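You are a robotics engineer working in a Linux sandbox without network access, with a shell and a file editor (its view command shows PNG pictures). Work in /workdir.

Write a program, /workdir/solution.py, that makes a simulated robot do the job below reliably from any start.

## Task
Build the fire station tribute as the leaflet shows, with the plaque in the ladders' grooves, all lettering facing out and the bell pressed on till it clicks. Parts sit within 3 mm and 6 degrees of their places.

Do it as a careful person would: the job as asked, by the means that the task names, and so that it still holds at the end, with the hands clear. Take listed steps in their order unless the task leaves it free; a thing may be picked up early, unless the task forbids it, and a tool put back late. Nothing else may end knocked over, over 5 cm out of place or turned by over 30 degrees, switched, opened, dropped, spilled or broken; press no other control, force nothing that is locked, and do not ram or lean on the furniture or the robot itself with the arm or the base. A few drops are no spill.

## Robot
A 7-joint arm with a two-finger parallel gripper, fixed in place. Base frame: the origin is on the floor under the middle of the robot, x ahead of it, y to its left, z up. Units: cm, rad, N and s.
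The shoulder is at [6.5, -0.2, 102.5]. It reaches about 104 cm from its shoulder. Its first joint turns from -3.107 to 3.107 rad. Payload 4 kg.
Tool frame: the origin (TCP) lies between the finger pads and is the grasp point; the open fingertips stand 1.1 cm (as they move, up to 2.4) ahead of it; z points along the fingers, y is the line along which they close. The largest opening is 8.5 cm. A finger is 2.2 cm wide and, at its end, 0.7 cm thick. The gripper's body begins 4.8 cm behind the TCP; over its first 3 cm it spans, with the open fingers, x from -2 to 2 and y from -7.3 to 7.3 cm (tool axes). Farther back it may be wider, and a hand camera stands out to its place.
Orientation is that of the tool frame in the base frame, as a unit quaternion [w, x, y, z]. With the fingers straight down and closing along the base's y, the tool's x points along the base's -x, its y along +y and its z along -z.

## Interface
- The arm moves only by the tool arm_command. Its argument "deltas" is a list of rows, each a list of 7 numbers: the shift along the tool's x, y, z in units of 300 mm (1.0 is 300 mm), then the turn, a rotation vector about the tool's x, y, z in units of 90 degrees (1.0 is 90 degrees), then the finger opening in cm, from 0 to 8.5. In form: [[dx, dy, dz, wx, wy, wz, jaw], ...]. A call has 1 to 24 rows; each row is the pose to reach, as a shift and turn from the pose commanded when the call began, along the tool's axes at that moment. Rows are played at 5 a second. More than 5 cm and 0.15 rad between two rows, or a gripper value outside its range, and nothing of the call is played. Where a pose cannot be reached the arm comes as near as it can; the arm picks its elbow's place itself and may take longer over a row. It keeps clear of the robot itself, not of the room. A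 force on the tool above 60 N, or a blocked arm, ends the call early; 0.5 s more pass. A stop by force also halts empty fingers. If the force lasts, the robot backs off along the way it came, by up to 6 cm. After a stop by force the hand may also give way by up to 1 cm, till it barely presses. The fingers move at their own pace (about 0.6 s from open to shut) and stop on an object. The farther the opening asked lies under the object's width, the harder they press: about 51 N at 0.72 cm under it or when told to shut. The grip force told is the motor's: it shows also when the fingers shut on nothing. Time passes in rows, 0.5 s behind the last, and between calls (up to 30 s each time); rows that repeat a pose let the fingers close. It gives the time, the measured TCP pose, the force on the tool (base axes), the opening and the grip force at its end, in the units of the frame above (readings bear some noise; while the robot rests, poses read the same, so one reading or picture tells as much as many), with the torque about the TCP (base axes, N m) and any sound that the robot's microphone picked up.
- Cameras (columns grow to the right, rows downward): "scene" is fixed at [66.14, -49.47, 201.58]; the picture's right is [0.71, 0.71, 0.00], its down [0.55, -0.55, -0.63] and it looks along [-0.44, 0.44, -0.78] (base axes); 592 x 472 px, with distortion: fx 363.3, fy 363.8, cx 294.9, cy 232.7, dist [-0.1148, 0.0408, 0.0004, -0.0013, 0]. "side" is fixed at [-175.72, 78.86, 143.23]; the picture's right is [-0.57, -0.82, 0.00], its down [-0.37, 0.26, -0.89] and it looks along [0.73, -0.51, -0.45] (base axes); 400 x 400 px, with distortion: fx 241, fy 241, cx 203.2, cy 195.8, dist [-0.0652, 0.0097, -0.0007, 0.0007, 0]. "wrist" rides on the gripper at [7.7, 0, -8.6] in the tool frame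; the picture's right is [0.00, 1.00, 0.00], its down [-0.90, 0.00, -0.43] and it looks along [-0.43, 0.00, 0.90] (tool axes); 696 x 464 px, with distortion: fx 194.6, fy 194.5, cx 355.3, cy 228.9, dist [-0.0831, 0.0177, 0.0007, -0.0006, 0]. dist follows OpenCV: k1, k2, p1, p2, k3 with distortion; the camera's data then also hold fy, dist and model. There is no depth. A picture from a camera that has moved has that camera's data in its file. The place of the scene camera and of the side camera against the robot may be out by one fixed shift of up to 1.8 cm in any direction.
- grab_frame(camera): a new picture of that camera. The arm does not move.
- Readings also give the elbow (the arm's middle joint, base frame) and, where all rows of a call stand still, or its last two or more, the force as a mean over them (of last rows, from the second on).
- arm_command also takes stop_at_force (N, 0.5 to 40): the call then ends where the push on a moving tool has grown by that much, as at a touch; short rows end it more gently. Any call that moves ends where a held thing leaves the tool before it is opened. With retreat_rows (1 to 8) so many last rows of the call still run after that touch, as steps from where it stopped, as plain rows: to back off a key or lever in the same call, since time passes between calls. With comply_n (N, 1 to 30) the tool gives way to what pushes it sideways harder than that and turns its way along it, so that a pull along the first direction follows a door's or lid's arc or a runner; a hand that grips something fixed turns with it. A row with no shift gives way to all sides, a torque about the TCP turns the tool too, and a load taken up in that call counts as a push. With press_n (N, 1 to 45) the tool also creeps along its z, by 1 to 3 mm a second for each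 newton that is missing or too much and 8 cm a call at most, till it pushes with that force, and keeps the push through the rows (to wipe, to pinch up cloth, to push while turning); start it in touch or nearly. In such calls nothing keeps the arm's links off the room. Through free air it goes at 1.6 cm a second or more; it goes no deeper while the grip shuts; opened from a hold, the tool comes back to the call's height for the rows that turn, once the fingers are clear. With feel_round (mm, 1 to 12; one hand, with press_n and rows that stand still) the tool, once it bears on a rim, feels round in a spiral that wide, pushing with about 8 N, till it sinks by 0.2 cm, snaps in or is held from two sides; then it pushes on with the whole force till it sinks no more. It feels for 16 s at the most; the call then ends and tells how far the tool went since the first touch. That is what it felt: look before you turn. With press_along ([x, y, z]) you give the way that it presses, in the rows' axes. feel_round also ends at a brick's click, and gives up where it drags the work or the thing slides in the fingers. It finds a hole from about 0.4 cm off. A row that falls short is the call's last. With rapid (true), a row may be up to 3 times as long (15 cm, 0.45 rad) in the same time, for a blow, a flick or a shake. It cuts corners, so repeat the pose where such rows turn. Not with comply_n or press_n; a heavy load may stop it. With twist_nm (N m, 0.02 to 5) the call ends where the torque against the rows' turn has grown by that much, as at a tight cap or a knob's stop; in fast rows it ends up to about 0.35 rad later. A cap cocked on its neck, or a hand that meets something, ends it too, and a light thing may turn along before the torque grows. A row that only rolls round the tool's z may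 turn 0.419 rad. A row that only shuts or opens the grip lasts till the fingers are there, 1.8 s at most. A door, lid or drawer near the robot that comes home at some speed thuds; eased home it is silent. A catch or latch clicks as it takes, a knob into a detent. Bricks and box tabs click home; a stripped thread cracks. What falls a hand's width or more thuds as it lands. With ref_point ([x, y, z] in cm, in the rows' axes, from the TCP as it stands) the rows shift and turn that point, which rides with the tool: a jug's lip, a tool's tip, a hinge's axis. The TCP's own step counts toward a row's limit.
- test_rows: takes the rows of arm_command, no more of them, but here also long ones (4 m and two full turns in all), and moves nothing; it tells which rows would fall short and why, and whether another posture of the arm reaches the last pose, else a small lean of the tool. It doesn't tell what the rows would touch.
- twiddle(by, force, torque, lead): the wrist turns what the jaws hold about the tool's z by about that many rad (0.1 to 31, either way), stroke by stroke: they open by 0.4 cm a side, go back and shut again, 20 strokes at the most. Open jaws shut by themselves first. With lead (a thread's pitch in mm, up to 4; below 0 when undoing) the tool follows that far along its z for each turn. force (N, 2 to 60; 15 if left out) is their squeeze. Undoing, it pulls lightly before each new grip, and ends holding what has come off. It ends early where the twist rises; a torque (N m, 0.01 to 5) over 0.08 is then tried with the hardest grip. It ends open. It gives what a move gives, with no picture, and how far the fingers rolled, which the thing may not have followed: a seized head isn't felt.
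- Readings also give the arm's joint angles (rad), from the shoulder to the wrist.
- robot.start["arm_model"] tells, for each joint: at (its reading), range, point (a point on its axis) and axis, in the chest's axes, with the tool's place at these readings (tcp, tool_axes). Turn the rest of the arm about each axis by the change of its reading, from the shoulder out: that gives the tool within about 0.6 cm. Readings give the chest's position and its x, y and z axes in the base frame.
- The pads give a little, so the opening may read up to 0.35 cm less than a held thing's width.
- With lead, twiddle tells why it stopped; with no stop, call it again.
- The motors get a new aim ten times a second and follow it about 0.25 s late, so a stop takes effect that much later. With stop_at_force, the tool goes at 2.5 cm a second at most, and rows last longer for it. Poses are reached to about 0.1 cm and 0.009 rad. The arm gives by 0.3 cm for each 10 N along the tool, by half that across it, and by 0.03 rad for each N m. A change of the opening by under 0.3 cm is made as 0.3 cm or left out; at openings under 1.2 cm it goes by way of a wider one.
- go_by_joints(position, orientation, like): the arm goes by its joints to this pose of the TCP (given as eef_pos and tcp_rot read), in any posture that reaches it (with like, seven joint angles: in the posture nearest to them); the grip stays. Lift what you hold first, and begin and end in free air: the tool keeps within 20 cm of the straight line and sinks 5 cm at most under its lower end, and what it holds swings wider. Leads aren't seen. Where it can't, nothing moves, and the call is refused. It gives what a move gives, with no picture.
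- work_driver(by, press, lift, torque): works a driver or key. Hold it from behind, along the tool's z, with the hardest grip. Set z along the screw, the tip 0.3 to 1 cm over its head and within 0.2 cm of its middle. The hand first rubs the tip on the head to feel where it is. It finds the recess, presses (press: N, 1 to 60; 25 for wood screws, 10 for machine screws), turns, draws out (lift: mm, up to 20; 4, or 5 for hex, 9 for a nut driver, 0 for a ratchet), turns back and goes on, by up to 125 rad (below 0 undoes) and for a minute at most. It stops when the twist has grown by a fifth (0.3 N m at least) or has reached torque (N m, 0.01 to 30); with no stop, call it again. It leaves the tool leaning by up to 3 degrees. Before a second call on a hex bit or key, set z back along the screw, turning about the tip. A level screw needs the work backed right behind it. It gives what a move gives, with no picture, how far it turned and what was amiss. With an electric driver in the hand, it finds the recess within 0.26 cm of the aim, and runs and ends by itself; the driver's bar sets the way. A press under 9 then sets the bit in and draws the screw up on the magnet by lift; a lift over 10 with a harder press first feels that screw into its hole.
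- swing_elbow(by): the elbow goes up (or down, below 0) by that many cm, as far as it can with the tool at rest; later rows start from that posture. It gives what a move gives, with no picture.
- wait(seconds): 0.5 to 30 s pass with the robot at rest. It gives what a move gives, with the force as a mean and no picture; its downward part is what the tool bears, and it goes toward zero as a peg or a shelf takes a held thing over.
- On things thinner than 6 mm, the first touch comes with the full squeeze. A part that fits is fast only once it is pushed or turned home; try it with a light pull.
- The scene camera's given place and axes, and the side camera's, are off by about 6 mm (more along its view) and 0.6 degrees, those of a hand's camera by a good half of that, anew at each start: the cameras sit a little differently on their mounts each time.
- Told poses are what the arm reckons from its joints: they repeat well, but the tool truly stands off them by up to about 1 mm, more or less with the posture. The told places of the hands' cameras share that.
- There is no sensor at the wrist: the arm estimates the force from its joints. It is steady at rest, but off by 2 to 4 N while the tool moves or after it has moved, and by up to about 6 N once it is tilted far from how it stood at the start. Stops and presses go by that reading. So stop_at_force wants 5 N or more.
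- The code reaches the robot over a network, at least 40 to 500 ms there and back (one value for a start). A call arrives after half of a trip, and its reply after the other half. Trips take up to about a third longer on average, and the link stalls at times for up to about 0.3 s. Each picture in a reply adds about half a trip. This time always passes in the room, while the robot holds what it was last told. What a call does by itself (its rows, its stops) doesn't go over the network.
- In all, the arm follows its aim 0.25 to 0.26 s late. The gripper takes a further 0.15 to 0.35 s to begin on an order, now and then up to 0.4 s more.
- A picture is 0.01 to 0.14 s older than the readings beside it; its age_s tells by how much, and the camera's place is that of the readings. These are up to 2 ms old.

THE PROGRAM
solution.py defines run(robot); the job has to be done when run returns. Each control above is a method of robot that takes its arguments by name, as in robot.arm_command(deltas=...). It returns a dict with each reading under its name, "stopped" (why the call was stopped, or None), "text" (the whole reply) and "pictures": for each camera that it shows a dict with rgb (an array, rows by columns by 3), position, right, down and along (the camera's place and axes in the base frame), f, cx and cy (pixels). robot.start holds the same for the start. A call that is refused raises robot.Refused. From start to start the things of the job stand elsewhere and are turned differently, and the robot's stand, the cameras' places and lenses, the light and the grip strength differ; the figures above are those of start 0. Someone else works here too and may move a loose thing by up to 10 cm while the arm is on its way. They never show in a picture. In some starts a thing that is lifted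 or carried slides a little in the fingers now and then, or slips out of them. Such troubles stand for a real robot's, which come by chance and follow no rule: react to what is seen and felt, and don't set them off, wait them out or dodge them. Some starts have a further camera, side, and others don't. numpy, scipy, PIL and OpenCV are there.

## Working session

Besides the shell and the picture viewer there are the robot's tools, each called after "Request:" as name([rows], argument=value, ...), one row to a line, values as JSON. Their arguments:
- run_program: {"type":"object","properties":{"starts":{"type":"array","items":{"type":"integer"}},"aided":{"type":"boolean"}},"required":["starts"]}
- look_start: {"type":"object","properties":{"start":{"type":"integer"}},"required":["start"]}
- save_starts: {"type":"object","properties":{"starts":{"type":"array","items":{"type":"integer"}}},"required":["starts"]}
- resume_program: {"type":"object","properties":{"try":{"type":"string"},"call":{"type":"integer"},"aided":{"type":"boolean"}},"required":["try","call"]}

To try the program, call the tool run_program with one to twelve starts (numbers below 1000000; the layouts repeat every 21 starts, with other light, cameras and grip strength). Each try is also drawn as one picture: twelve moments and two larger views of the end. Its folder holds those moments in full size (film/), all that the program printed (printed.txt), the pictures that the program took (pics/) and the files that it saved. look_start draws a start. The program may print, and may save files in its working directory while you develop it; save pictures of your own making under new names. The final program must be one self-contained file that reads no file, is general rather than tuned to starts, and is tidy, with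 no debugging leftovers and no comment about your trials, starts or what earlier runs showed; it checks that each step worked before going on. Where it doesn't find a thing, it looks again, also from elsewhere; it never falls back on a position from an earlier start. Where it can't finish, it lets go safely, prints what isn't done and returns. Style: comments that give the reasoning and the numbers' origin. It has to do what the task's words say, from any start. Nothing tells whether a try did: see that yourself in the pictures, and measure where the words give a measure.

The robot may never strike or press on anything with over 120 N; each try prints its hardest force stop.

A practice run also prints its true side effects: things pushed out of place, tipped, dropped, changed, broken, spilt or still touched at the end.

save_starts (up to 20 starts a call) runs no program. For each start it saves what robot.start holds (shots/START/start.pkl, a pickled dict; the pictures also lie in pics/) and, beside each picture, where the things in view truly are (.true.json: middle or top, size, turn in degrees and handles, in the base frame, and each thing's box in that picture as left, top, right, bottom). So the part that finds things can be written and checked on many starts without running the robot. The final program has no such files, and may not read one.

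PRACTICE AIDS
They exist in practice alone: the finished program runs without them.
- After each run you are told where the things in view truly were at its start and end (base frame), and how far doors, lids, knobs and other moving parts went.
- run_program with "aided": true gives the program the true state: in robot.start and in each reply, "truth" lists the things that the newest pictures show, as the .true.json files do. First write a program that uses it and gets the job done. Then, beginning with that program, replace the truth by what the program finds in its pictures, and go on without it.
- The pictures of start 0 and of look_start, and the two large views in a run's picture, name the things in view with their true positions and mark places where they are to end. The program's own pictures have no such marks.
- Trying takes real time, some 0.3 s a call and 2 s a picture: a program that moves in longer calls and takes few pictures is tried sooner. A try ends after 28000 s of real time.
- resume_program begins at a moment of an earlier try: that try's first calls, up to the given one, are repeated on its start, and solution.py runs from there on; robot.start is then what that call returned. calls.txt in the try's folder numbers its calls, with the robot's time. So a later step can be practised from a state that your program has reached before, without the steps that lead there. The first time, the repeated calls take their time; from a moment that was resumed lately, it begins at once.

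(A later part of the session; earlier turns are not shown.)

```bash
cd /workdir; ls; wc -l src/*.py; cat src/a_geom.py src/b_view.py
```

```text
ba.py
cal0.pkl
cal6.pkl
dev.py
exp1.py
exp2.py
exp3.py
explib.py
mk.sh
pics
runs
shots
solution.py
src
start0
t1.py
t10.py
t2.py
t3.py
t4.py
t5.py
t6.py
t7.py
t8.py
t9.py
tab.py
truth.py
vis.py
  226 src/a_geom.py
  158 src/b_view.py
  119 src/c_parts.py
   44 src/d_hand.py
  136 src/e_arm.py
  104 src/f_base.py
  159 src/g_find.py
  946 total
from functools import cached_property, lru_cache

import cv2
import numpy as np
from scipy.spatial import ConvexHull
from scipy.spatial.transform import Rotation

# ---------------------------------------------------------------------------------------------
# Poses are 4 x 4 matrices.  Lengths are in cm, and angles in degrees unless they are called rad.
# ---------------------------------------------------------------------------------------------

UP = np.array([0.0, 0.0, 1.0])


def shift(x=0.0, y=0.0, z=0.0):
    pose = np.eye(4)
    pose[:3, 3] = x, y, z
    return pose


def spin(rotvec):
    pose = np.eye(4)
    pose[:3, :3] = Rotation.from_rotvec(np.radians(rotvec)).as_matrix()
    return pose


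def rot_x(angle):
    return spin([angle, 0, 0])


def rot_y(angle):
    return spin([0, angle, 0])


def rot_z(angle):
    return spin([0, 0, angle])


def inv(pose):
    return np.linalg.inv(pose)


def apply(pose, points):
    return np.asarray(points, float) @ pose[:3, :3].T + pose[:3, 3]


def step_pose(six):
    """The pose for a shift and a rotation vector."""
    return shift(*six[:3]) @ spin(six[3:])


def pose_step(pose):
    """The shift and rotation vector of a pose."""
    return np.r_[pose[:3, 3], np.degrees(Rotation.from_matrix(pose[:3, :3]).as_rotvec())]


def wrap(angle):
    return (angle + 180) % 360 - 180


def heading(vector):
    return np.degrees(np.arctan2(vector[1], vector[0]))


def norm(vectors):
    return np.linalg.norm(vectors, axis=-1)


def unit(vectors):
    return vectors / np.maximum(norm(vectors), 1e-12)[..., None]


# ---------------------------------------------------------------------------------------------
# Shapes
# ---------------------------------------------------------------------------------------------

class Shape:
    """A solid as flat faces, with the edges that a camera may see and convex blocks round it.

    An edge row holds its two ends and the normals of the two faces that meet there.  A crease
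    shows from every side; any other edge only where it lies on the outline.  A block is given
    by its corners.
    """

    def __init__(self, faces=(), edges=(), crease=(), blocks=()):
        self.faces = [np.asarray(face, float) for face in faces]
        self.edges = np.asarray(edges, float).reshape(-1, 4, 3)
        self.crease = np.asarray(crease, bool)
        self.blocks = list(blocks)

    def __add__(self, other):
        return Shape(self.faces + other.faces, np.r_[self.edges, other.edges],
                     np.r_[self.crease, other.crease], self.blocks + other.blocks)

    def at(self, pose):
        edges = self.edges @ pose[:3, :3].T
        edges[:, :2] += pose[:3, 3]
        return Shape([apply(pose, face) for face in self.faces], edges, self.crease,
                     [apply(pose, block) for block in self.blocks])

    @cached_property
    def triangles(self):
        return np.array([t for face in self.faces for t in triangulate(face)]).reshape(-1, 3, 3)

    @cached_property
    def corners(self):
        return np.concatenate(self.blocks)

    @cached_property
    def planes(self):
        """The blocks' face planes in one table, and the row where each block begins."""
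        tables = [np.unique(ConvexHull(block).equations.round(4), axis=0) for block in self.blocks]
        return np.concatenate(tables), np.cumsum([0] + [len(t) for t in tables[:-1]])

    def outside(self, points):
        """How far, at least, each point lies outside; below 0 inside."""
        planes, starts = self.planes
        heights = planes[:, :3] @ points.T + planes[:, 3:]
        return np.maximum.reduceat(heights, starts).min(0)

    @lru_cache(None)
    def skin(self, spacing):
        """Points all over the surface, edges and corners among them."""
        points = []
        for a, b, c in self.triangles:
            count = int(np.ceil(max(norm(b - a), norm(c - b), norm(a - c)) / spacing))
            i, j = np.triu_indices(count + 1)
            points.append(a + np.outer(i, b - a) / count + np.outer(count - j, c - a) / count)
        points = np.concatenate(points)
        # Of those that share a cell, the one farthest from the middle is kept.
        points = points[np.argsort(-norm(points - self.corners.mean(0)))]
        return points[np.unique(np.round(points / spacing), axis=0, return_index=True)[1]]


def triangulate(face):
    """Cuts a flat polygon into triangles by clipping its ears."""
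    normal = np.cross(face, np.roll(face, -1, 0)).sum(0) if len(face) > 4 else None
    corners, triangles = list(face), []
    while len(corners) > 3:
        for i in range(len(corners)):
            ear = np.array([corners[i - 2], corners[i - 1], corners[i]])
            if normal is None:
                break
            sides = np.roll(ear, -1, 0) - ear
            inside = np.cross(sides, np.array(corners)[:, None] - ear) @ normal > 1e-9
            if np.cross(sides[0], sides[1]) @ normal > 0 and not inside.all(1).any():
                break
        triangles.append(ear)
        del corners[i - 1]
    return triangles + [np.array(corners)]


def walls(outline):
    """The corners of an anticlockwise outline, the next corners and the outward normals."""
    a = np.c_[np.asarray(outline, float), np.zeros(len(outline))]
    b = np.roll(a, -1, 0)
    return a, b, unit(np.cross(b - a, UP))


def prism(outline, low, high):
    a, b, out = walls(outline)
    lo, hi = low * UP, high * UP
    faces, edges = [a + hi, (a + lo)[::-1]], []
    for i in range(len(a)):
        faces.append([a[i] + lo, b[i] + lo, b[i] + hi, a[i] + hi])
        edges += [[a[i] + hi, b[i] + hi, out[i], UP], [a[i] + lo, b[i] + lo, out[i], -UP],
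                  [a[i] + lo, a[i] + hi, out[i], out[i - 1]]]
    return Shape(faces, edges, [True] * len(edges), [np.r_[a + lo, a + hi]])


def rim(outline, height):
    """The upper edges of a pocket."""
    a, b, out = walls(outline)
    edges = [[a[i] + height * UP, b[i] + height * UP, -out[i], UP] for i in range(len(a))]
    return Shape([], edges, [True] * len(edges))


def rectangle(length, width, x=0.0, y=0.0):
    return np.array([[-1, -1], [1, -1], [1, 1], [-1, 1]]) * [length / 2, width / 2] + [x, y]


def polygon(radius, sides):
    angles = 2 * np.pi * np.arange(sides) / sides
    return radius * np.c_[np.cos(angles), np.sin(angles)]


def box(length, width, low, high, x=0.0, y=0.0):
    return prism(rectangle(length, width, x, y), low, high)


def lathe(profile, sides=16):
    """A turned solid from (radius, height) pairs, listed from the bottom up."""
    profile = np.array([(0, profile[0][1]), *profile, (0, profile[-1][1])], float)
    rings = [np.c_[polygon(r, sides), np.full(sides, z)] for r, z in profile]
    between = unit(np.c_[polygon(1, sides) + np.roll(polygon(1, sides), -1, 0), np.zeros(sides)])
    normals = [unit(between * dz - UP * dr) for dr, dz in np.diff(profile, axis=0)]
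    faces, edges, crease = [rings[1][::-1], rings[-2]], [], []
    for k in range(1, len(profile) - 1):
        # Where the profile bends by under 50 degrees, the shading hardly changes.
        sharp = normals[k - 1][0] @ normals[k][0] < np.cos(np.radians(50))
        for i in range(sides):
            j = (i + 1) % sides
            edges.append([rings[k][i], rings[k][j], normals[k - 1][i], normals[k][i]])
            crease.append(sharp)
            if k < len(profile) - 2:
                faces.append([rings[k][i], rings[k][j], rings[k + 1][j], rings[k + 1][i]])
                edges.append([rings[k][i], rings[k + 1][i], normals[k][i], normals[k][i - 1]])
                crease.append(False)
    blocks = [np.r_[low, high] for low, high in zip(rings, rings[1:]) if high[0, 2] > low[0, 2]]
    return Shape(faces, edges, crease, blocks)


def hidden(eye, points, triangles):
    """Which points have one of the triangles between them and the eye."""
    if not len(triangles) or not len(points):
        return np.zeros(len(points), bool)
    rays = points - eye
    a, b, c = (triangles - eye).transpose(1, 0, 2)
    volume = np.einsum("ij,ij->i", a, np.cross(b, c))
    keep = np.abs(volume) > 1e-9
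    a, b, c, volume = a[keep], b[keep], c[keep], volume[keep]
    # A ray is a blend of the three corner rays; it passes the triangle if no share is negative,
    # and ends behind it if they add up to more than one.  0.5 % spares a point its own faces.
    shares = [rays @ (np.cross(p, q).T / volume) for p, q in ((b, c), (c, a), (a, b))]
    through = (shares[0] >= 0) & (shares[1] >= 0) & (shares[2] >= 0)
    return (through & (sum(shares) > 1.005)).any(1)


# ---------------------------------------------------------------------------------------------
# Pictures, and fitting shapes to their edges
# ---------------------------------------------------------------------------------------------

# The hand camera in the tool frame, from the robot's description; calibration refines it.
MOUNT = np.eye(4)
MOUNT[:3] = np.c_[[0, 1, 0], unit(np.array([-0.9027, 0, -0.4303])),
                  unit(np.array([-0.4303, 0, 0.9027])), [7.7, 0, -8.6]]
NOTHING = np.zeros((0, 3, 3))


class View:
    """One picture with its camera's pose and lens."""

    def __init__(self, picture):
        axes = np.c_[picture["right"], picture["down"], picture["along"]]
        self.told = shift(*picture["position"])
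        self.told[:3, :3] = Rotation.from_matrix(axes).as_matrix()
        self.camera = self.told
        self.tool = self.told @ inv(MOUNT)
        self.focal = np.array([picture["f"], picture.get("fy", picture["f"])])
        self.centre = np.array([picture["cx"], picture["cy"]])
        self.dist = np.asarray(picture.get("dist", np.zeros(5)), float)
        self.rgb = np.asarray(picture["rgb"], np.float32)
        self.gap, self.fingers = None, NOTHING

    @property
    def eye(self):
        return self.camera[:3, 3]

    def project(self, points):
        local = (np.asarray(points, float) - self.eye) @ self.camera[:3, :3]
        depth = np.maximum(local[..., 2], 1e-3)
        x, y = (np.clip(local[..., i] / depth, -3, 3) for i in (0, 1))
        k1, k2, p1, p2, k3 = self.dist
        r2 = x * x + y * y
        gain = 1 + r2 * (k1 + r2 * (k2 + r2 * k3))
        bent = np.stack([x * gain + 2 * p1 * x * y + p2 * (r2 + 2 * x * x),
                         y * gain + 2 * p2 * x * y + p1 * (r2 + 2 * y * y)], -1)
        return bent * self.focal + self.centre

    def rays(self, pixels):
        lens = np.array([[self.focal[0], 0, self.centre[0]], [0, self.focal[1], self.centre[1]],
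                         [0, 0, 1]])
        flat = cv2.undistortPoints(np.array(pixels, float).reshape(-1, 1, 2), lens, self.dist)
        return np.c_[flat[:, 0], np.ones(len(flat))] @ self.camera[:3, :3].T

    def inside(self, pixels, margin=2):
        size = np.array(self.rgb.shape[1::-1])
        return ((pixels > margin) & (pixels < size - 1 - margin)).all(-1)

    def sample(self, pixels, image=None):
        """Values at a 2-D array of pixel places."""
        pixels = pixels.astype(np.float32)
        return cv2.remap(self.rgb if image is None else image, pixels[..., 0], pixels[..., 1],
                         cv2.INTER_CUBIC, borderMode=cv2.BORDER_REPLICATE)


def edge_points(view, shape, pose, blockers, spacing=2.0):
    """Points, some pixels apart, on the edges that the view shows: (points, directions)."""
    eye = apply(inv(pose), view.eye)
    a, b, n1, n2 = shape.edges.transpose(1, 0, 2)
    sight = unit(eye - (a + b) / 2)
    front1, front2 = (sight * n1).sum(1) > 0, (sight * n2).sum(1) > 0
    shown = np.where(shape.crease, front1 | front2, front1 != front2)
    a, b = a[shown], b[shown]
    length = norm(view.project(apply(pose, a)) - view.project(apply(pose, b)))
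    count = np.clip(np.round(length / spacing), 1, 60).astype(int)
    owner = np.repeat(np.arange(len(a)), count)
    share = (np.arange(len(owner)) - (np.cumsum(count) - count)[owner] + 0.5) / count[owner]
    points = a[owner] + (b - a)[owner] * share[:, None]
    world = apply(pose, points)
    seen = (view.inside(view.project(world), 6) & ~hidden(eye, points, shape.triangles)
            & ~hidden(view.eye, world, np.r_[blockers, view.fingers]))
    return points[seen], unit(b - a)[owner][seen]


PROFILE_STEP = 0.25


def edge_profiles(view, points, directions, reach):
    """The colour change across each edge point: (pixels, normals, offsets, strengths)."""
    pixels = view.project(points)
    along = unit(view.project(points + 0.01 * directions) - pixels)
    normals = along[:, ::-1] * [1, -1]
    offsets = np.arange(-reach - 0.75, reach + 0.76, PROFILE_STEP)
    line = pixels[:, None] + offsets[None, :, None] * normals[:, None]
    colours = sum(view.sample(line + side * along[:, None]) for side in (-0.9, 0, 0.9)) / 3
    change = colours[:, 6:] - colours[:, :-6]
    return pixels, normals, offsets[3:-3], norm(change) / 1.5


def edge_peaks(offsets, strengths, width):
    """The strongest change near each point: (offset in pixels, weight)."""
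    middle = strengths[:, 1:-1]
    peak = (middle >= strengths[:, :-2]) & (middle > strengths[:, 2:])
    score = middle * peak * np.exp(-0.5 * (offsets[1:-1] / width) ** 2)
    rows, best = np.arange(len(score)), score.argmax(1) + 1
    # The middle of the peak's upper half is steadier under grain than its top.
    height = strengths[rows, best]
    near = np.abs(offsets - offsets[best][:, None]) <= 1.0
    mass = np.maximum(strengths - 0.7 * height[:, None], 0) * near + 1e-9
    found = (mass * offsets).sum(1) / mass.sum(1)
    weight = height ** 2 / (height ** 2 + 12.0 ** 2) * (score.max(1) > 0)
    return found, weight


def adjust(sightings, poses_of, spread, widths, blockers=NOTHING):
    """Fits numbers x, each about 0 with the given spread, till shapes meet the pictures' edges.

    A sighting is a view and a shape; poses_of(x) gives the shape's pose for each.  Each round
    looks for edges within one of the widths (pixels).  Returns x and the share of edges met.
    """
    views, spread = [view for view, _ in sightings], np.maximum(spread, 1e-4)
    x, met = np.zeros(len(spread)), 0.0
    for width in widths:
        found = {}
        for i, ((view, shape), pose) in enumerate(zip(sightings, poses_of(x))):
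            points, directions = edge_points(view, shape, pose, blockers)
            if len(points):
                pixels, normals, offsets, strengths = edge_profiles(
                    view, apply(pose, points), directions @ pose[:3, :3].T, 2 * width + 1)
                offset, weight = edge_peaks(offsets, strengths, width)
                found[i] = points, pixels + normals * offset[:, None], normals, weight
        if not found:
            return x, 0.0

        def errors(x):
            poses = poses_of(x)
            return np.concatenate([((views[i].project(apply(poses[i], points)) - seen) * across)
                                   .sum(1) for i, (points, seen, across, _) in found.items()])

        weights = np.concatenate([entry[3] for entry in found.values()])
        error = errors(x)
        slopes = np.array([(errors(x + 1e-3 * e) - error) / 1e-3 for e in np.eye(len(x))]).T
        step = np.zeros(len(x))
        for _ in range(8):
            # Cauchy weights shed wrong edges; a right one is good to about a pixel.
            trust = weights / (1 + ((error + slopes @ step) / (0.35 * width)) ** 2)
            step = -np.linalg.solve(slopes.T @ (slopes * trust[:, None]) + np.diag(spread ** -2),
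                                    slopes.T @ (trust * error) + x / spread ** 2)
        x = x + step
        met = np.mean(weights * np.exp(-((error + slopes @ step) / 0.8) ** 2))
    return x, met


def fit(views, shape, pose, spread, widths=(3, 2, 1, 1), blockers=NOTHING, frame=None):
    """The pose refined by the views, and the share of edges met.

    The spread tells how far it may shift and turn in the frame: by default level, at the shape.
    """
    frame = shift(*pose[:3, 3]) if frame is None else frame
    local = inv(frame) @ pose
    x, met = adjust([(view, shape) for view in views],
                    lambda x: [frame @ step_pose(x) @ local] * len(views), spread, widths, blockers)
    return frame @ step_pose(x) @ local, met
```

```bash
cd /workdir; cat src/c_parts.py src/d_hand.py
```

```text
# ---------------------------------------------------------------------------------------------
# The kit.  Sizes were measured by fitting these shapes to close pictures of the parts.  A part's
# origin is the middle of its underside; x runs along it, and its lettering faces -y.  The
# base's frame has its origin on the board under the base's middle, and -y is the front.
# ---------------------------------------------------------------------------------------------

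TWO = [(-1.2, -1.7), (1.2, -1.7), (1.2, -1.0), (-0.4, -1.0), (-0.4, -0.75), (1.2, 0.12),
       (1.2, 1.2), (0.7, 1.7), (-0.7, 1.7), (-1.2, 1.2), (-1.2, 0.6), (-0.46, 0.6),
       (-0.46, 1.0), (0.48, 1.0), (0.48, 0.5), (-1.2, -0.33)]
FOUR = [(0.05, -1.7), (0.8, -1.7), (0.8, -1.0), (1.25, -1.0), (1.25, -0.3), (0.8, -0.3),
        (0.8, 1.7), (-0.15, 1.7), (-1.25, -0.3), (-1.25, -1.0), (0.05, -1.0)]
FOUR_EYE = [(-0.5, -0.3), (0.05, -0.3), (0.05, 0.8)]

PLATE = box(5, 0.5, 0, 3)
PLAQUE = box(6.1, 0.4, 0, 7.4)
BEAM = box(11.2, 1.8, 0, 1.4) + lathe([(0.25, 1.4), (0.25, 2.0)], 8)
BELL = lathe([(1.4, 0), (1.33, 0.25), (1.06, 0.6), (0.94, 1.0), (0.92, 1.5), (0.86, 2.0),
              (0.68, 2.3), (0.28, 2.62), (0.28, 2.75)])
BARREL = lathe([(1.3, 0), (1.3, 0.72), (0.87, 0.85), (0.87, 3.8), (1.22, 3.8), (1.22, 3.92),
                (0.87, 4.05), (0.69, 4.73), (0.25, 5.05), (0.25, 5.5)])
NOZZLE = lathe([(0.33, 0.87), (0.33, 1.1), (0.45, 1.1), (0.45, 1.47), (0.13, 1.62)], 8)
NOZZLES = sum((NOZZLE.at(shift(z=2.7) @ rot_z(a) @ rot_x(90)) for a in (0, 120, 240)), Shape())
# A ladder's groove lies between the two ribs, on its +x side.
LADDER = (box(0.39, 1, 0, 9.6, x=-0.905)
          + prism([(0.4, -0.5), (1.1, -0.5), (1.1, -0.3), (0.76, -0.3), (0.76, 0.3), (1.1, 0.3),
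                   (1.1, 0.5), (0.4, 0.5)], 0, 9.6))

TIER = 3.0                                      # the height of the base's upper face
BASE = prism(polygon(10, 6), 0, 1.2) + prism(polygon(8, 6), 1.2, TIER)
POCKETS = sum([rim(rectangle(5.145, 0.66, y=-7.57), 1.2).at(rot_z(a)) for a in (-60, 0, 60)]
              + [rim(rectangle(2.27, 1.08, x, 1.6), TIER) for x in (-3.9, 3.9)],
              rim(polygon(1.567, 6) + (-5.2, -1.8), TIER))
BOARD = box(76, 33, -0.9, 0)                    # the base stands 4 cm behind its middle


def holder(length, width, height):
    """A wooden stand; its part stands on the board, in a slot that leaves 5 mm walls."""
    return box(length, width, 0, height) + rim(rectangle(length - 1, width - 1), height)


def turns(step):
    return [rot_z(angle) for angle in range(0, 360, step)]


class Grip:
    """Two opposite faces to hold a part by.

    In the grip's frame the fingers close along y.  The pads can bear on the patch (x from, x to,
    z from, z to), and the fingers are aimed at one of the heights on its middle line.
    """

    def __init__(self, turn, width, patch, heights):
        self.frame, self.width = rot_z(turn), width
        x, z = np.meshgrid(np.linspace(*patch[:2], 15), np.linspace(*patch[2:], 31))
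        self.patch = apply(self.frame, np.c_[x.ravel(), np.zeros(x.size), z.ravel()])
        self.area = (patch[1] - patch[0]) * (patch[3] - patch[2])
        self.aims = [self.frame @ shift((patch[0] + patch[1]) / 2, 0, z) for z in heights]


class Part:
    """One part: its look, its place in the tribute, and what is known of it now.

    home is its seated pose in the base's frame and depth how far it goes down into its seat;
    twins are the turns that leave it looking the same.
    """

    def __init__(self, name, shape, colour, home, depth, grips, twins=(np.eye(4),), stand=None):
        self.name, self.shape, self.colour, self.stand = name, shape, colour, stand
        self.home, self.depth, self.grips, self.twins = home, depth, grips, list(twins)
        low, high = shape.corners.min(0), shape.corners.max(0)
        self.middle, self.size = (low + high) / 2, high - low
        self.bulk = box(*self.size[:2], low[2], high[2], *self.middle[:2])
        self.pose = None
        self.placed = False

    @property
    def centre(self):
        return apply(self.pose, self.middle)

    def apart(self, a, b):
        """How far its corners lie apart in two poses, at most, twins counting as the same."""
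        corners = self.bulk.corners
        return min(norm(apply(a @ twin, corners) - apply(b, corners)).max() for twin in self.twins)


PLATE_STAND, LADDER_STAND = holder(6.17, 1.67, 0.65), holder(3.33, 2.15, 1.2)
PLAQUE_STAND = holder(7.3, 1.52, 1.35)


def kit():
    """The parts in the order of the leaflet's steps, with the places that it shows."""
    plates = [Part(f"{colour} name plate", PLATE, colour, rot_z(side) @ shift(0, -7.57, 0.5), 0.7,
                   [Grip(0, 0.5, (-2.5, 2.5, 0, 3), [2.4]),
                    Grip(90, 5, (-0.25, 0.25, 0, 3), [2.4])], stand=PLATE_STAND)
              for colour, side in (("black", -60), ("gold", 0), ("white", 60))]
    two = Part("digit 2", prism(TWO, 0, 1.4), "gold", shift(-1.61, -4.2, 2.6), 0.4,
               [Grip(0, 3.4, (-0.7, 0.7, 0, 1.4), [1]), Grip(90, 2.4, (-1.35, 0.85, 0, 1.4), [1])])
    four = Part("digit 4", prism(FOUR, 0, 1.4) + rim(FOUR_EYE, 1.4), "gold",
                shift(1.63, -4.2, 2.6), 0.4,
                [Grip(0, 3.4, (0.05, 0.8, 0, 1.4), [1]), Grip(90, 2.5, (-1, -0.3, 0, 1.4), [1])])
    hydrant = Part("hydrant", BARREL + NOZZLES, "gold", shift(-5.2, -1.8, 2.4), 0.6,
                   [Grip(turn, 2.44, (-0.3, 0.3, 3.7, 4), [3.85]) for turn in range(0, 180, 15)],
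                   turns(120))
    ladders = [Part(f"{side} ladder", LADDER, "grey", shift(x, 1.6, 1.6) @ rot_z(turn), 1.4,
                    [Grip(0, 1, (-1.1, 1.1, 0, 9.6), [8.6, 7, 5.8]),
                     Grip(90, 2.2, (-0.5, 0.5, 0, 9.6), [8.6, 7, 5.8])], stand=LADDER_STAND)
               for side, x, turn in (("left", -3.9, 0), ("right", 3.9, 180))]
    plaque = Part("plaque", PLAQUE, "black", shift(0, 1.6, TIER), 8.2,
                  [Grip(0, 0.4, (-3, 3, 0, 7.4), [6, 4.8, 3.6]),
                   Grip(90, 6.1, (-0.2, 0.2, 0, 7.4), [6.4, 5])], stand=PLAQUE_STAND)
    beam = Part("beam", BEAM, "red", shift(0, 1.6, 10.6), 0.6,
                [Grip(0, 1.8, (x - 1.5, x + 1.5, 0, 1.4), [0.9]) for x in (0, -2.2, 2.2)],
                turns(180))
    bell = Part("bell", BELL, "gold", shift(0, 1.6, 12.0), 0.6,
                [Grip(turn, 1.86, (-0.3, 0.3, 1, 1.8), [1.4]) for turn in range(0, 180, 15)],
                turns(15))
    return [*plates, two, four, hydrant, *ladders, plaque, beam, bell]


# ---------------------------------------------------------------------------------------------
# The gripper, in the tool frame: from its description and its outline in the hand camera
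# ---------------------------------------------------------------------------------------------

OPEN = 8.5


def tip_ahead(gap):
    """The fingers swing on 5.75 cm links, so their tips come forward as they close."""
    return np.sqrt(5.75 ** 2 - (gap / 2 - 0.57) ** 2) - 3.3


def slab(outline, half):
    """A convex (y, z) outline, drawn out along x."""
    outline = np.array(outline, float)
    return prism(outline[ConvexHull(outline).vertices], -half, half).at(rot_z(90) @ rot_x(90))


@lru_cache(None)
def pads(gap):
    y, tip = gap / 2, tip_ahead(gap)
    pad = slab([(y, tip), (y + 0.7, tip), (y + 0.7, tip - 3.75), (y, tip - 3.75)], 1.1)
    return pad + pad.at(rot_z(180))


@lru_cache(None)
def links(gap):
    y, tip = gap / 2, tip_ahead(gap)
    finger = (slab([(y + 0.7, tip - 1.5), (y + 1.3, tip - 2), (y + 3.15, tip - 4.9),
                    (y + 2.9, tip - 5.6), (y + 0.2, tip - 4.9), (y + 0.2, tip - 3.8)], 1.35)
              + slab([(y + 0.2, tip - 4.2), (y + 1.3, tip - 4.2), (1.9, -8), (0.7, -8)], 1.95)
              + slab([(y + 2, tip - 5), (y + 3.15, tip - 5), (6.9, -8.5), (3, -8.5)], 1.35))
    return finger + finger.at(rot_z(180)) + box(4, 4.4, -8, -4.8) + box(7.5, 5, -8.5, -6.5)


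# What lies behind the fingers: the wrist, and a generous box round the camera and its bracket.
WRIST = lathe([(5, -34), (5, -8.5)], 10) + box(9, 6, -14, -7.3, x=6)


@lru_cache(None)
def hand_points(gap):
    return np.r_[pads(gap).skin(0.25), links(gap).skin(0.6), WRIST.skin(1.5)]
```

```bash
cd /workdir; cat src/e_arm.py src/f_base.py src/g_find.py
```

```text
# ---------------------------------------------------------------------------------------------
# The arm
# ---------------------------------------------------------------------------------------------

SHOULDER = np.array([6.0, 0.0, 102.5])
UPPER_ARM, FOREARM, HAND = 42.1, 31.4, 31.0     # from the joint places in the arm's model
DOWN = rot_x(180)                               # fingers down, camera on the +x side


def upright(x, y, z, yaw):
    return shift(x, y, z) @ rot_z(yaw) @ DOWN


def bearing(pose):
    """The direction in which the wrist lies from the shoulder."""
    return heading(apply(pose, [0, 0, -HAND]) - SHOULDER)


def unfold(pose):
    """A tool pose as (x, y, z, lean about x, lean about y, roll).

    The roll is counted from the arm's own direction, as the last joint counts it, so a straight
    line between two such rows never passes that joint's stop.
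    """
    axis = np.cross(-UP, pose[:3, 2])
    lean = unit(axis) * np.degrees(np.arctan2(norm(axis), -pose[2, 2]))
    roll = wrap(heading((spin(-lean) @ pose)[:3, 0]) - bearing(pose))
    return np.r_[pose[:3, 3], lean[:2], roll]


def fold(row):
    pose = shift(*row[:3]) @ spin([row[3], row[4], 0])
    return pose @ rot_z(row[5] + bearing(pose @ DOWN)) @ DOWN


def within_reach(pose):
    """Whether the arm, with its elbow up, can take this pose with its joints off their stops."""
    wrist = apply(pose, [0, 0, -HAND]) - SHOULDER
    span = norm(wrist)
    if not 25 < span < UPPER_ARM + FOREARM - 0.5:
        return False
    dip = np.arccos((span ** 2 + FOREARM ** 2 - UPPER_ARM ** 2) / (2 * span * FOREARM))
    along = wrist / span
    forearm = (np.cos(dip) * along - np.sin(dip) * unit(UP - along * along[2])) @ pose[:3, :3]
    # The sixth joint stops at 117 degrees and is singular at 0; the seventh stops at 178.
    bend = np.degrees(np.arccos(forearm[2]))
    return 20 < bend < 112 and max(abs(heading(forearm)), abs(unfold(pose)[5])) < 162


def drawn_in(pose):
    """The pose, brought toward the robot as far as needed to reach it."""
    inward = unit((SHOULDER - pose[:3, 3]) * [1, 1, 0])
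    options = (shift(*inward * pull) @ pose for pull in np.arange(0, 40, 0.5))
    return next((option for option in options if within_reach(option)), None)


def distance(a, b):
    """How far two poses are apart: (cm, degrees)."""
    step = pose_step(inv(a) @ b)
    return norm(step[:3]), norm(step[3:])


def between(a, b, stride=4.0, turn=7.0):
    """Poses from behind a up to b, with no step over the stride or the turn."""
    first, last = unfold(a), unfold(b)
    count = max(1, int(np.ceil(distance(a, b)[0] / stride)))
    while True:
        poses = [fold(first + (last - first) * k / count) for k in range(count + 1)]
        widest = max(distance(p, q)[1] for p, q in zip(poses, poses[1:]))
        if widest <= turn:
            return poses[1:]
        count = max(count + 1, int(count * widest / turn))


class Arm:
    """The robot's calls, in absolute poses."""

    def __init__(self, robot):
        self.robot = robot
        self.jaw = OPEN
        self.fix = np.eye(4)
        self.note(robot.start)
        self.aim = self.pose

    def note(self, reply):
        w, x, y, z = reply["tcp_rot"]
        self.pose = self.fix @ shift(*reply["eef_pos"]) @ spin(
            Rotation.from_quat([x, y, z, w]).as_rotvec(degrees=True))
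        self.gap = reply["finger_gap"]
        self.force = np.array(reply["force"], float)
        self.last_joint = np.degrees(reply["joint angles"][6])
        self.stopped = reply.get("stopped")
        self.text = reply.get("text", "")
        self.reply = reply

    def picture(self):
        """A hand picture.  Its camera pose is finer than the readings, which are tied to it."""
        view = View(self.robot.grab_frame(camera="wrist")["pictures"]["wrist"])
        change = view.tool @ inv(self.pose)
        self.fix, self.pose, self.aim = change @ self.fix, view.tool, change @ self.aim
        view.gap = round(min(max(self.gap, 0), OPEN), 1)
        view.fingers = apply(view.tool, (pads(view.gap) + links(view.gap)).triangles)
        return view

    def play(self, poses, **options):
        """One call.  Rows count from the pose last commanded, which the robot doesn't tell."""
        back = inv(self.aim)
        rows = [[*(pose_step(back @ pose) / ([30] * 3 + [90] * 3)), self.jaw] for pose in poses]
        self.note(self.robot.arm_command(deltas=np.array(rows).tolist(), **options))
        self.aim = poses[-1]
        off, turned = distance(self.aim, self.pose)
        if self.stopped or "press_n" in options or off > 0.3 or turned > 1.5:
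            self.aim = self.pose
        return not self.stopped and off < 1.0

    def move(self, *goals, stride=4.0, **options):
        """Goes through the poses; False if one is None, or the arm was stopped or fell short."""
        if any(goal is None for goal in goals):
            return False
        poses = []
        for goal in goals:
            poses += between(poses[-1] if poses else self.aim, goal, stride)
        poses += [poses[-1]] * 2
        return all(self.play(poses[i:i + 24], **options) for i in range(0, len(poses), 24))

    def unwind(self):
        """Near half a turn a pose doesn't tell which way the last joint is wound; its reading does."""
        if abs(unfold(self.pose)[5]) > 150:
            steps = np.sign(self.last_joint) * np.arange(8, 57, 8)
            self.play([self.aim @ rot_z(step) for step in steps])

    def grip(self, jaw):
        self.jaw = float(np.clip(jaw, 0, OPEN))
        self.play([self.aim] * 3)


# ---------------------------------------------------------------------------------------------
# Finding the base, and calibrating the hand camera on it
# ---------------------------------------------------------------------------------------------

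def spot_base(view):
    """A red hexagon on blue, ranged by its known size: (score, pose up to sixths of a turn)."""
    red, green, blue = cv2.GaussianBlur(view.rgb, (0, 0), 0.7).transpose(2, 0, 1)
    mask = (red > 1.7 * np.maximum(green, blue)) & (red > 40)
    best = 0.0, None
    for contour in cv2.findContours(mask.astype(np.uint8), cv2.RETR_EXTERNAL,
                                    cv2.CHAIN_APPROX_NONE)[0]:
        rays = view.rays(contour[:, 0])
        if cv2.contourArea(contour) < 120 or rays[:, 2].max() > -0.1:
            continue
        outline = cv2.convexHull((rays[:, :2] / -rays[:, 2:]).astype(np.float32))
        sums = cv2.moments(outline)
        middle = np.array([sums["m10"], sums["m01"]]) / sums["m00"]
        # The hexagon covers 260 square cm, and its outline lies about 1 cm over the board.
        drop = np.sqrt(265 / sums["m00"])
        spokes = (rays[:, :2] / -rays[:, 2:] - middle) * drop
        sixth = (norm(spokes) ** 8 * np.exp(6j * np.arctan2(spokes[:, 1], spokes[:, 0]))).sum()
        pose = (shift(*view.eye + np.r_[middle * drop, -drop - 1])
                @ rot_z(np.degrees(np.angle(sixth)) / 6))
        ring = view.project(apply(pose, np.c_[polygon(13, 36), np.zeros(36)]))
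        colours = view.sample(ring[None])[0]
        on_blue = np.mean((colours[:, 2] > 1.1 * colours[:, 0]) & view.inside(ring))
        score = on_blue * min(1, 11 / norm(spokes).max()) ** 3
        if norm(pose[:3, 3] - SHOULDER) < 100 and pose[2, 3] > 50 and score > best[0]:
            best = score, pose
    return best


def look_pose(point, height, roll=0, lean=0):
    """A tool pose at that height over the point, with the camera above the point."""
    yaw = heading(point - SHOULDER) + roll
    return drawn_in(shift(*point) @ rot_z(yaw) @ shift(-6, 0, height) @ rot_y(lean) @ DOWN)


def find_base(arm):
    """The base's rough pose, or None.  The hand stays at least as high as it starts."""
    level = arm.pose[2, 3]
    hints = [spot_base(View(picture)) for picture in arm.robot.start["pictures"].values()]
    spots = [pose[:3, 3] for score, pose in sorted(hints, key=lambda h: -h[0]) if score > 0.3]
    spots += [apply(rot_z(bearing(arm.pose) + turn), [55, 0, level - 35])
              for turn in (0, 35, -35, 70, -70)]
    for spot in spots:
        for _ in range(3):
            arm.move(look_pose(spot, max(level - spot[2], 24)))
            view = arm.picture()
            score, pose = spot_base(view)
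            if score < 0.3:
                break
            spot = pose[:3, 3]
            pose, met = fit([view], BASE, pose, [1, 1, 2, 0, 0, 8], (8, 5, 3, 2, 1))
            # The outline repeats every 60 degrees; the pockets tell which side is the front.
            sides = sorted((fit([view], POCKETS, pose @ rot_z(turn), [0.1] * 3 + [0, 0, 0.5],
                                (1.5, 1), apply(pose, BASE.triangles))[1], turn)
                           for turn in range(0, 360, 60))
            if met > 0.3 and sides[-1][0] > 1.2 * sides[-2][0]:
                return pose @ rot_z(sides[-1][1])
            spot = spot + np.random.default_rng(len(spots)).uniform(-4, 4, 3) * [1, 1, 0]
    return None


def calibration_views(arm, base):
    """Pictures of the base from all round: turning tells the camera's mounting from the base's
    place, and leaning and the fingers' outline tell its height."""
    views, outward = [], heading(base[:3, 3] - SHOULDER)
    for roll, lean, height, jaw in ((0, 0, 15, 8.5), (-140, 0, 9, 8.5), (-70, 20, 9, 3.0),
                                    (0, -25, 9, 3.0), (70, 20, 9, 0.0), (140, 0, 9, 8.5)):
        arm.jaw = jaw
        level = shift(*base[:3, 3] + height * UP) @ rot_z(outward + roll) @ shift(-1.5)
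        options = [level @ rot_y(share * lean) @ DOWN for share in (1, 0.6, 0.3)]
        arm.move(next(filter(within_reach, options), drawn_in(level @ DOWN)))
        views.append(arm.picture())
    return views


def calibrate(views, base):
    """The camera's offset from its told pose, the base's pose, and the share of edges met."""
    def poses_of(x):
        offset = inv(step_pose(x[:6]))
        moves = [view.told @ offset @ inv(view.told) for view in views]
        return ([move @ base @ step_pose(x[6:]) for move in moves]
                + [move @ view.tool for move, view in zip(moves, views)])

    sightings = ([(view, BASE + POCKETS) for view in views]
                 + [(view, pads(view.gap)) for view in views])
    # The description allows the camera about 4 mm and 0.4 degrees; the board lies level.
    x, met = adjust(sightings, poses_of, [0.4] * 6 + [1, 1, 2, 0.02, 0.02, 3],
                    (12, 8, 5, 3, 2, 1, 1))
    return step_pose(x[:6]), base @ step_pose(x[6:]), met


def survey_views(arm, base):
    """Pictures of the whole board from its front and back, well above the 9.6 cm ladders."""
    views = []
    for x, y in ((0, -17), (-15, -17), (-31, -15), (-31, 3), (-14, 5), (14, 5), (31, 3),
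                 (31, -15), (15, -17)):
        arm.move(look_pose(apply(base, [x, y, 0]), 15))
        views.append(arm.picture())
    return views


# ---------------------------------------------------------------------------------------------
# Finding parts.  Where all views agree that the board is covered, something stands; poses that
# fill that hull are guessed, and the pictures' edges decide between the guesses.
# ---------------------------------------------------------------------------------------------

CELL = 0.2
LAYERS = {"any": 1, "gold": 2, "red": 3, "black": 4, "white": 5, "grey": 5}
UPRIGHT = [np.eye(4)]
ANY_SIDE = [rot_x(a) for a in (0, 90, 180, 270)] + [rot_y(90), rot_y(-90)]


def ramp(values, low, high):
    return np.clip((values - low) / (high - low), 0, 1)


def classify(view, board):
    """Layers of the picture: seen at all (not the hand), not bare ground, and each colour.

    Colours are log ratios against the board in the same picture, which cancels exposure and
    colour cast.  On that scale the grey table is 0.3 warm, and a shadow up to 0.8 dark.
    """
    height, width = view.rgb.shape[:2]
    hand = np.zeros((height, width), np.uint8)
    for triangle in np.clip(view.project(view.fingers), -2000, 2000):
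        cv2.fillConvexPoly(hand, np.round(triangle).astype(np.int32), 1)
    hand[int(0.8 * height):] = 1
    seen = cv2.dilate(hand, np.ones((5, 5), np.uint8)) == 0
    rays = view.rays(np.mgrid[:height, :width][::-1].reshape(2, -1).T) @ board[:3, :3]
    eye = apply(inv(board), view.eye)
    ground = (eye + rays * eye[2] / np.maximum(-rays[:, 2:], 1e-3)).reshape(height, width, 3)
    on_board = (np.abs(ground[..., :2]) < BOARD.corners.max(0)[:2] - 0.3).all(2)
    red, green, blue = np.log(cv2.GaussianBlur(view.rgb, (0, 0), 0.6) + 8).transpose(2, 0, 1)
    tones = np.array([red - blue, green - (red + blue) / 2, (red + green + blue) / 3])
    samples = tones[:, on_board & seen] if (on_board & seen).sum() > 500 else tones[:, seen]
    bare = samples[:, samples[0] < np.percentile(samples[0], 20) + 0.15]
    warm, green, light = tones - np.median(bare, 1)[:, None, None]
    vivid = ramp(warm, 0.35, 0.55)
    covered = np.maximum.reduce([np.where(on_board, ramp(warm, 0.1, 0.25), ramp(warm, 0.4, 0.6)),
                                 ramp(-light, 0.6, 1.0), ramp(light, 0.25, 0.45)])
    layers = [np.ones_like(warm), covered, vivid * ramp(green, -0.06, 0.03),
              vivid * ramp(-green, 0.06, 0.2), (1 - vivid) * ramp(-light, 0.4, 0.8),
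              (1 - ramp(warm, 0.5, 0.7)) * ramp(light, -0.4, 0) * ramp(warm, 0.05, 0.2)]
    return [(layer * seen).astype(np.float32) for layer in layers]


def votes(views, points, colours):
    """For a 2-D array of points, the share of views that show each colour there, and how many
    views see the point.  Near views count more."""
    total, count = 0, 0
    for view in views:
        pixels = view.project(points).astype(np.float32)
        shares = np.array([cv2.remap(view.layers[i], pixels, None, cv2.INTER_LINEAR)
                           for i in [0] + [LAYERS[colour] for colour in colours]])
        total, count = total + shares / norm(points - view.eye), count + shares[0]
    return total[1:] / (total[0] + 1e-4), count


class Ground:
    """A height map round a spot, in the board's frame, and the hull that views carve over it."""

    def __init__(self, views, board, things, spot, half, height):
        self.board, self.low = board, np.r_[np.asarray(spot) - half, -1.0]
        x, y, z = (np.arange(a, b, CELL) for a, b in zip(self.low, np.r_[np.add(spot, half), height]))
        self.floor = np.full((len(x), len(y)), BOARD.corners[:, 2].min(), np.float32)
        for shape, pose in [(BOARD, board), *things]:
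            for block in shape.blocks:
                block = apply(inv(board) @ pose, block)
                outline = cv2.convexHull(((block - self.low)[:, 1::-1] / CELL).astype(np.float32))
                top = np.full_like(self.floor, -9)
                cv2.fillConvexPoly(top, np.round(outline).astype(np.int32), block[:, 2].max())
                self.floor = np.maximum(self.floor, top)
        self.views, self.cells = views, np.stack(np.meshgrid(x, y, z, indexing="ij"), -1)

    def carve(self, cells, colour):
        points = apply(self.board, cells.reshape(len(cells), -1, 3))
        (covered, tinted), count = votes(self.views, points, ["any", colour])
        hull = covered ** 3 * ramp(tinted, 0.1, 0.6) * ramp(count, 1, 2)
        return hull.reshape(cells.shape[:-1])

    def footprints(self, colour="any"):
        """Unexplained patches just over the floor, each as the (x, y) of its cells."""
        cells = self.cells[:, :, 0].copy()
        cells[..., 2] = np.maximum(self.floor, -0.5) + 0.35
        # The hull is a little wider than a known thing, so its surroundings are left out too.
        steps = cv2.morphologyEx(np.maximum(self.floor, 0), cv2.MORPH_GRADIENT, np.ones((5, 5)))
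        mask = (self.carve(cells, colour) > 0.5) & (steps < 0.3)
        if colour in ("any", "red"):
            mask &= self.floor < 0.3
        mask = cv2.morphologyEx(mask.astype(np.uint8), cv2.MORPH_OPEN, np.ones((3, 3), np.uint8))
        count, labels = cv2.connectedComponents(mask)
        patches = [cells[labels == label][:, :2] for label in range(1, count)]
        return [patch for patch in patches if len(patch) * CELL ** 2 > 1.0]

    @lru_cache(None)
    def hull(self, colour):
        return self.carve(self.cells, colour) * (self.cells[..., 2] > self.floor[..., None])

    def guesses(self, shape, colour, spots, rests, lean, differ, count):
        """The distinct poses that best fill the hull, as (score, pose): a random search.

        Each lies on one of its rests over one of the spots, leaning by that many degrees at most,
        and is let down till it touches the floor.
        """
        random = np.random.default_rng(0)
        low, high = shape.corners.min(0), shape.corners.max(0)
        inner = random.permutation(shape.skin(0.3))[:150]
        cloud = random.uniform(low - 0.7, high + 0.7, (4000, 3))
        outer = cloud[np.abs(shape.outside(cloud) - 0.55) < 0.2][:120]
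        points = (np.r_[inner, outer] - (low + high) / 2).astype(np.float32)
        hull, last = self.hull(colour), np.array(self.cells.shape[:3]) - 1

        def rate(rows):
            turn = (Rotation.from_rotvec(np.radians(rows[:, 2:5] * [1, 1, 0]))
                    * Rotation.from_rotvec(np.radians(rows[:, 2:5] * [0, 0, 1]))).as_matrix()
            turn = turn @ np.array(rests)[rows[:, 5].astype(int), :3, :3]
            placed = points @ turn.transpose(0, 2, 1).astype(np.float32)
            i, j = (np.clip((placed[..., k] + (rows[:, k:k + 1] - self.low[k])) / CELL + 0.5,
                            0, last[k]).astype(int) for k in (0, 1))
            lift = (self.floor[i, j] - placed[..., 2])[:, :len(inner)].max(1)
            k = np.clip((placed[..., 2] + lift[:, None] - self.low[2]) / CELL + 0.5, 0, last[2])
            filled = hull[i, j, k.astype(int)]
            poses = np.tile(np.eye(4), (len(rows), 1, 1))
            poses[:, :3, :3], poses[:, :3, 3] = turn, np.c_[rows[:, :2], lift]
            score = filled[:, :len(inner)].mean(1) - 0.6 * filled[:, len(inner):].mean(1)
            return score, self.board @ poses @ shift(*-(low + high) / 2)

        size = int(1500 * len(rests) * (1 + lean / 10))
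        rows = np.c_[random.choice(spots, size), random.uniform(-lean, lean, (size, 2)),
                     random.uniform(0, 360, size), random.integers(len(rests), size=size)]
        for spread in (1, 0.5, 0):
            score, poses = rate(rows)
            kept = []
            for i in np.argsort(-score)[:40 * count]:
                if len(kept) < count and all(differ(poses[i], poses[k]) for k in kept):
                    kept.append(i)
            if spread:
                noise = random.normal(size=(100, 1, 6)) * [0.3, 0.3, lean / 6, lean / 6, 8, 0]
                rows = np.r_[rows[kept], (rows[kept] + spread * noise).reshape(-1, 6)]
        return [(score[i], poses[i]) for i in kept]


def tint(views, shape, pose, colour, blockers):
    """The share of the shape's visible surface that shows the colour, and how much was seen."""
    points = apply(pose, shape.skin(0.5))
    total = np.zeros(2)
    for view in views:
        shown = points[~hidden(view.eye, points, blockers)]
        if len(shown):
            shares, seen = votes([view], shown[None], [colour])
            total += (shares[0] * seen).sum(), seen.sum()
    return total[0] / (total[1] + 1e-6), total[1] / len(points)


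def best_views(views, point, count):
    """The nearest views that show the point."""
    shown = [view for view in views if votes([view], point[None, None], [])[1][0, 0] > 0.5]
    return sorted(shown, key=lambda view: norm(view.eye - point))[:count]
```

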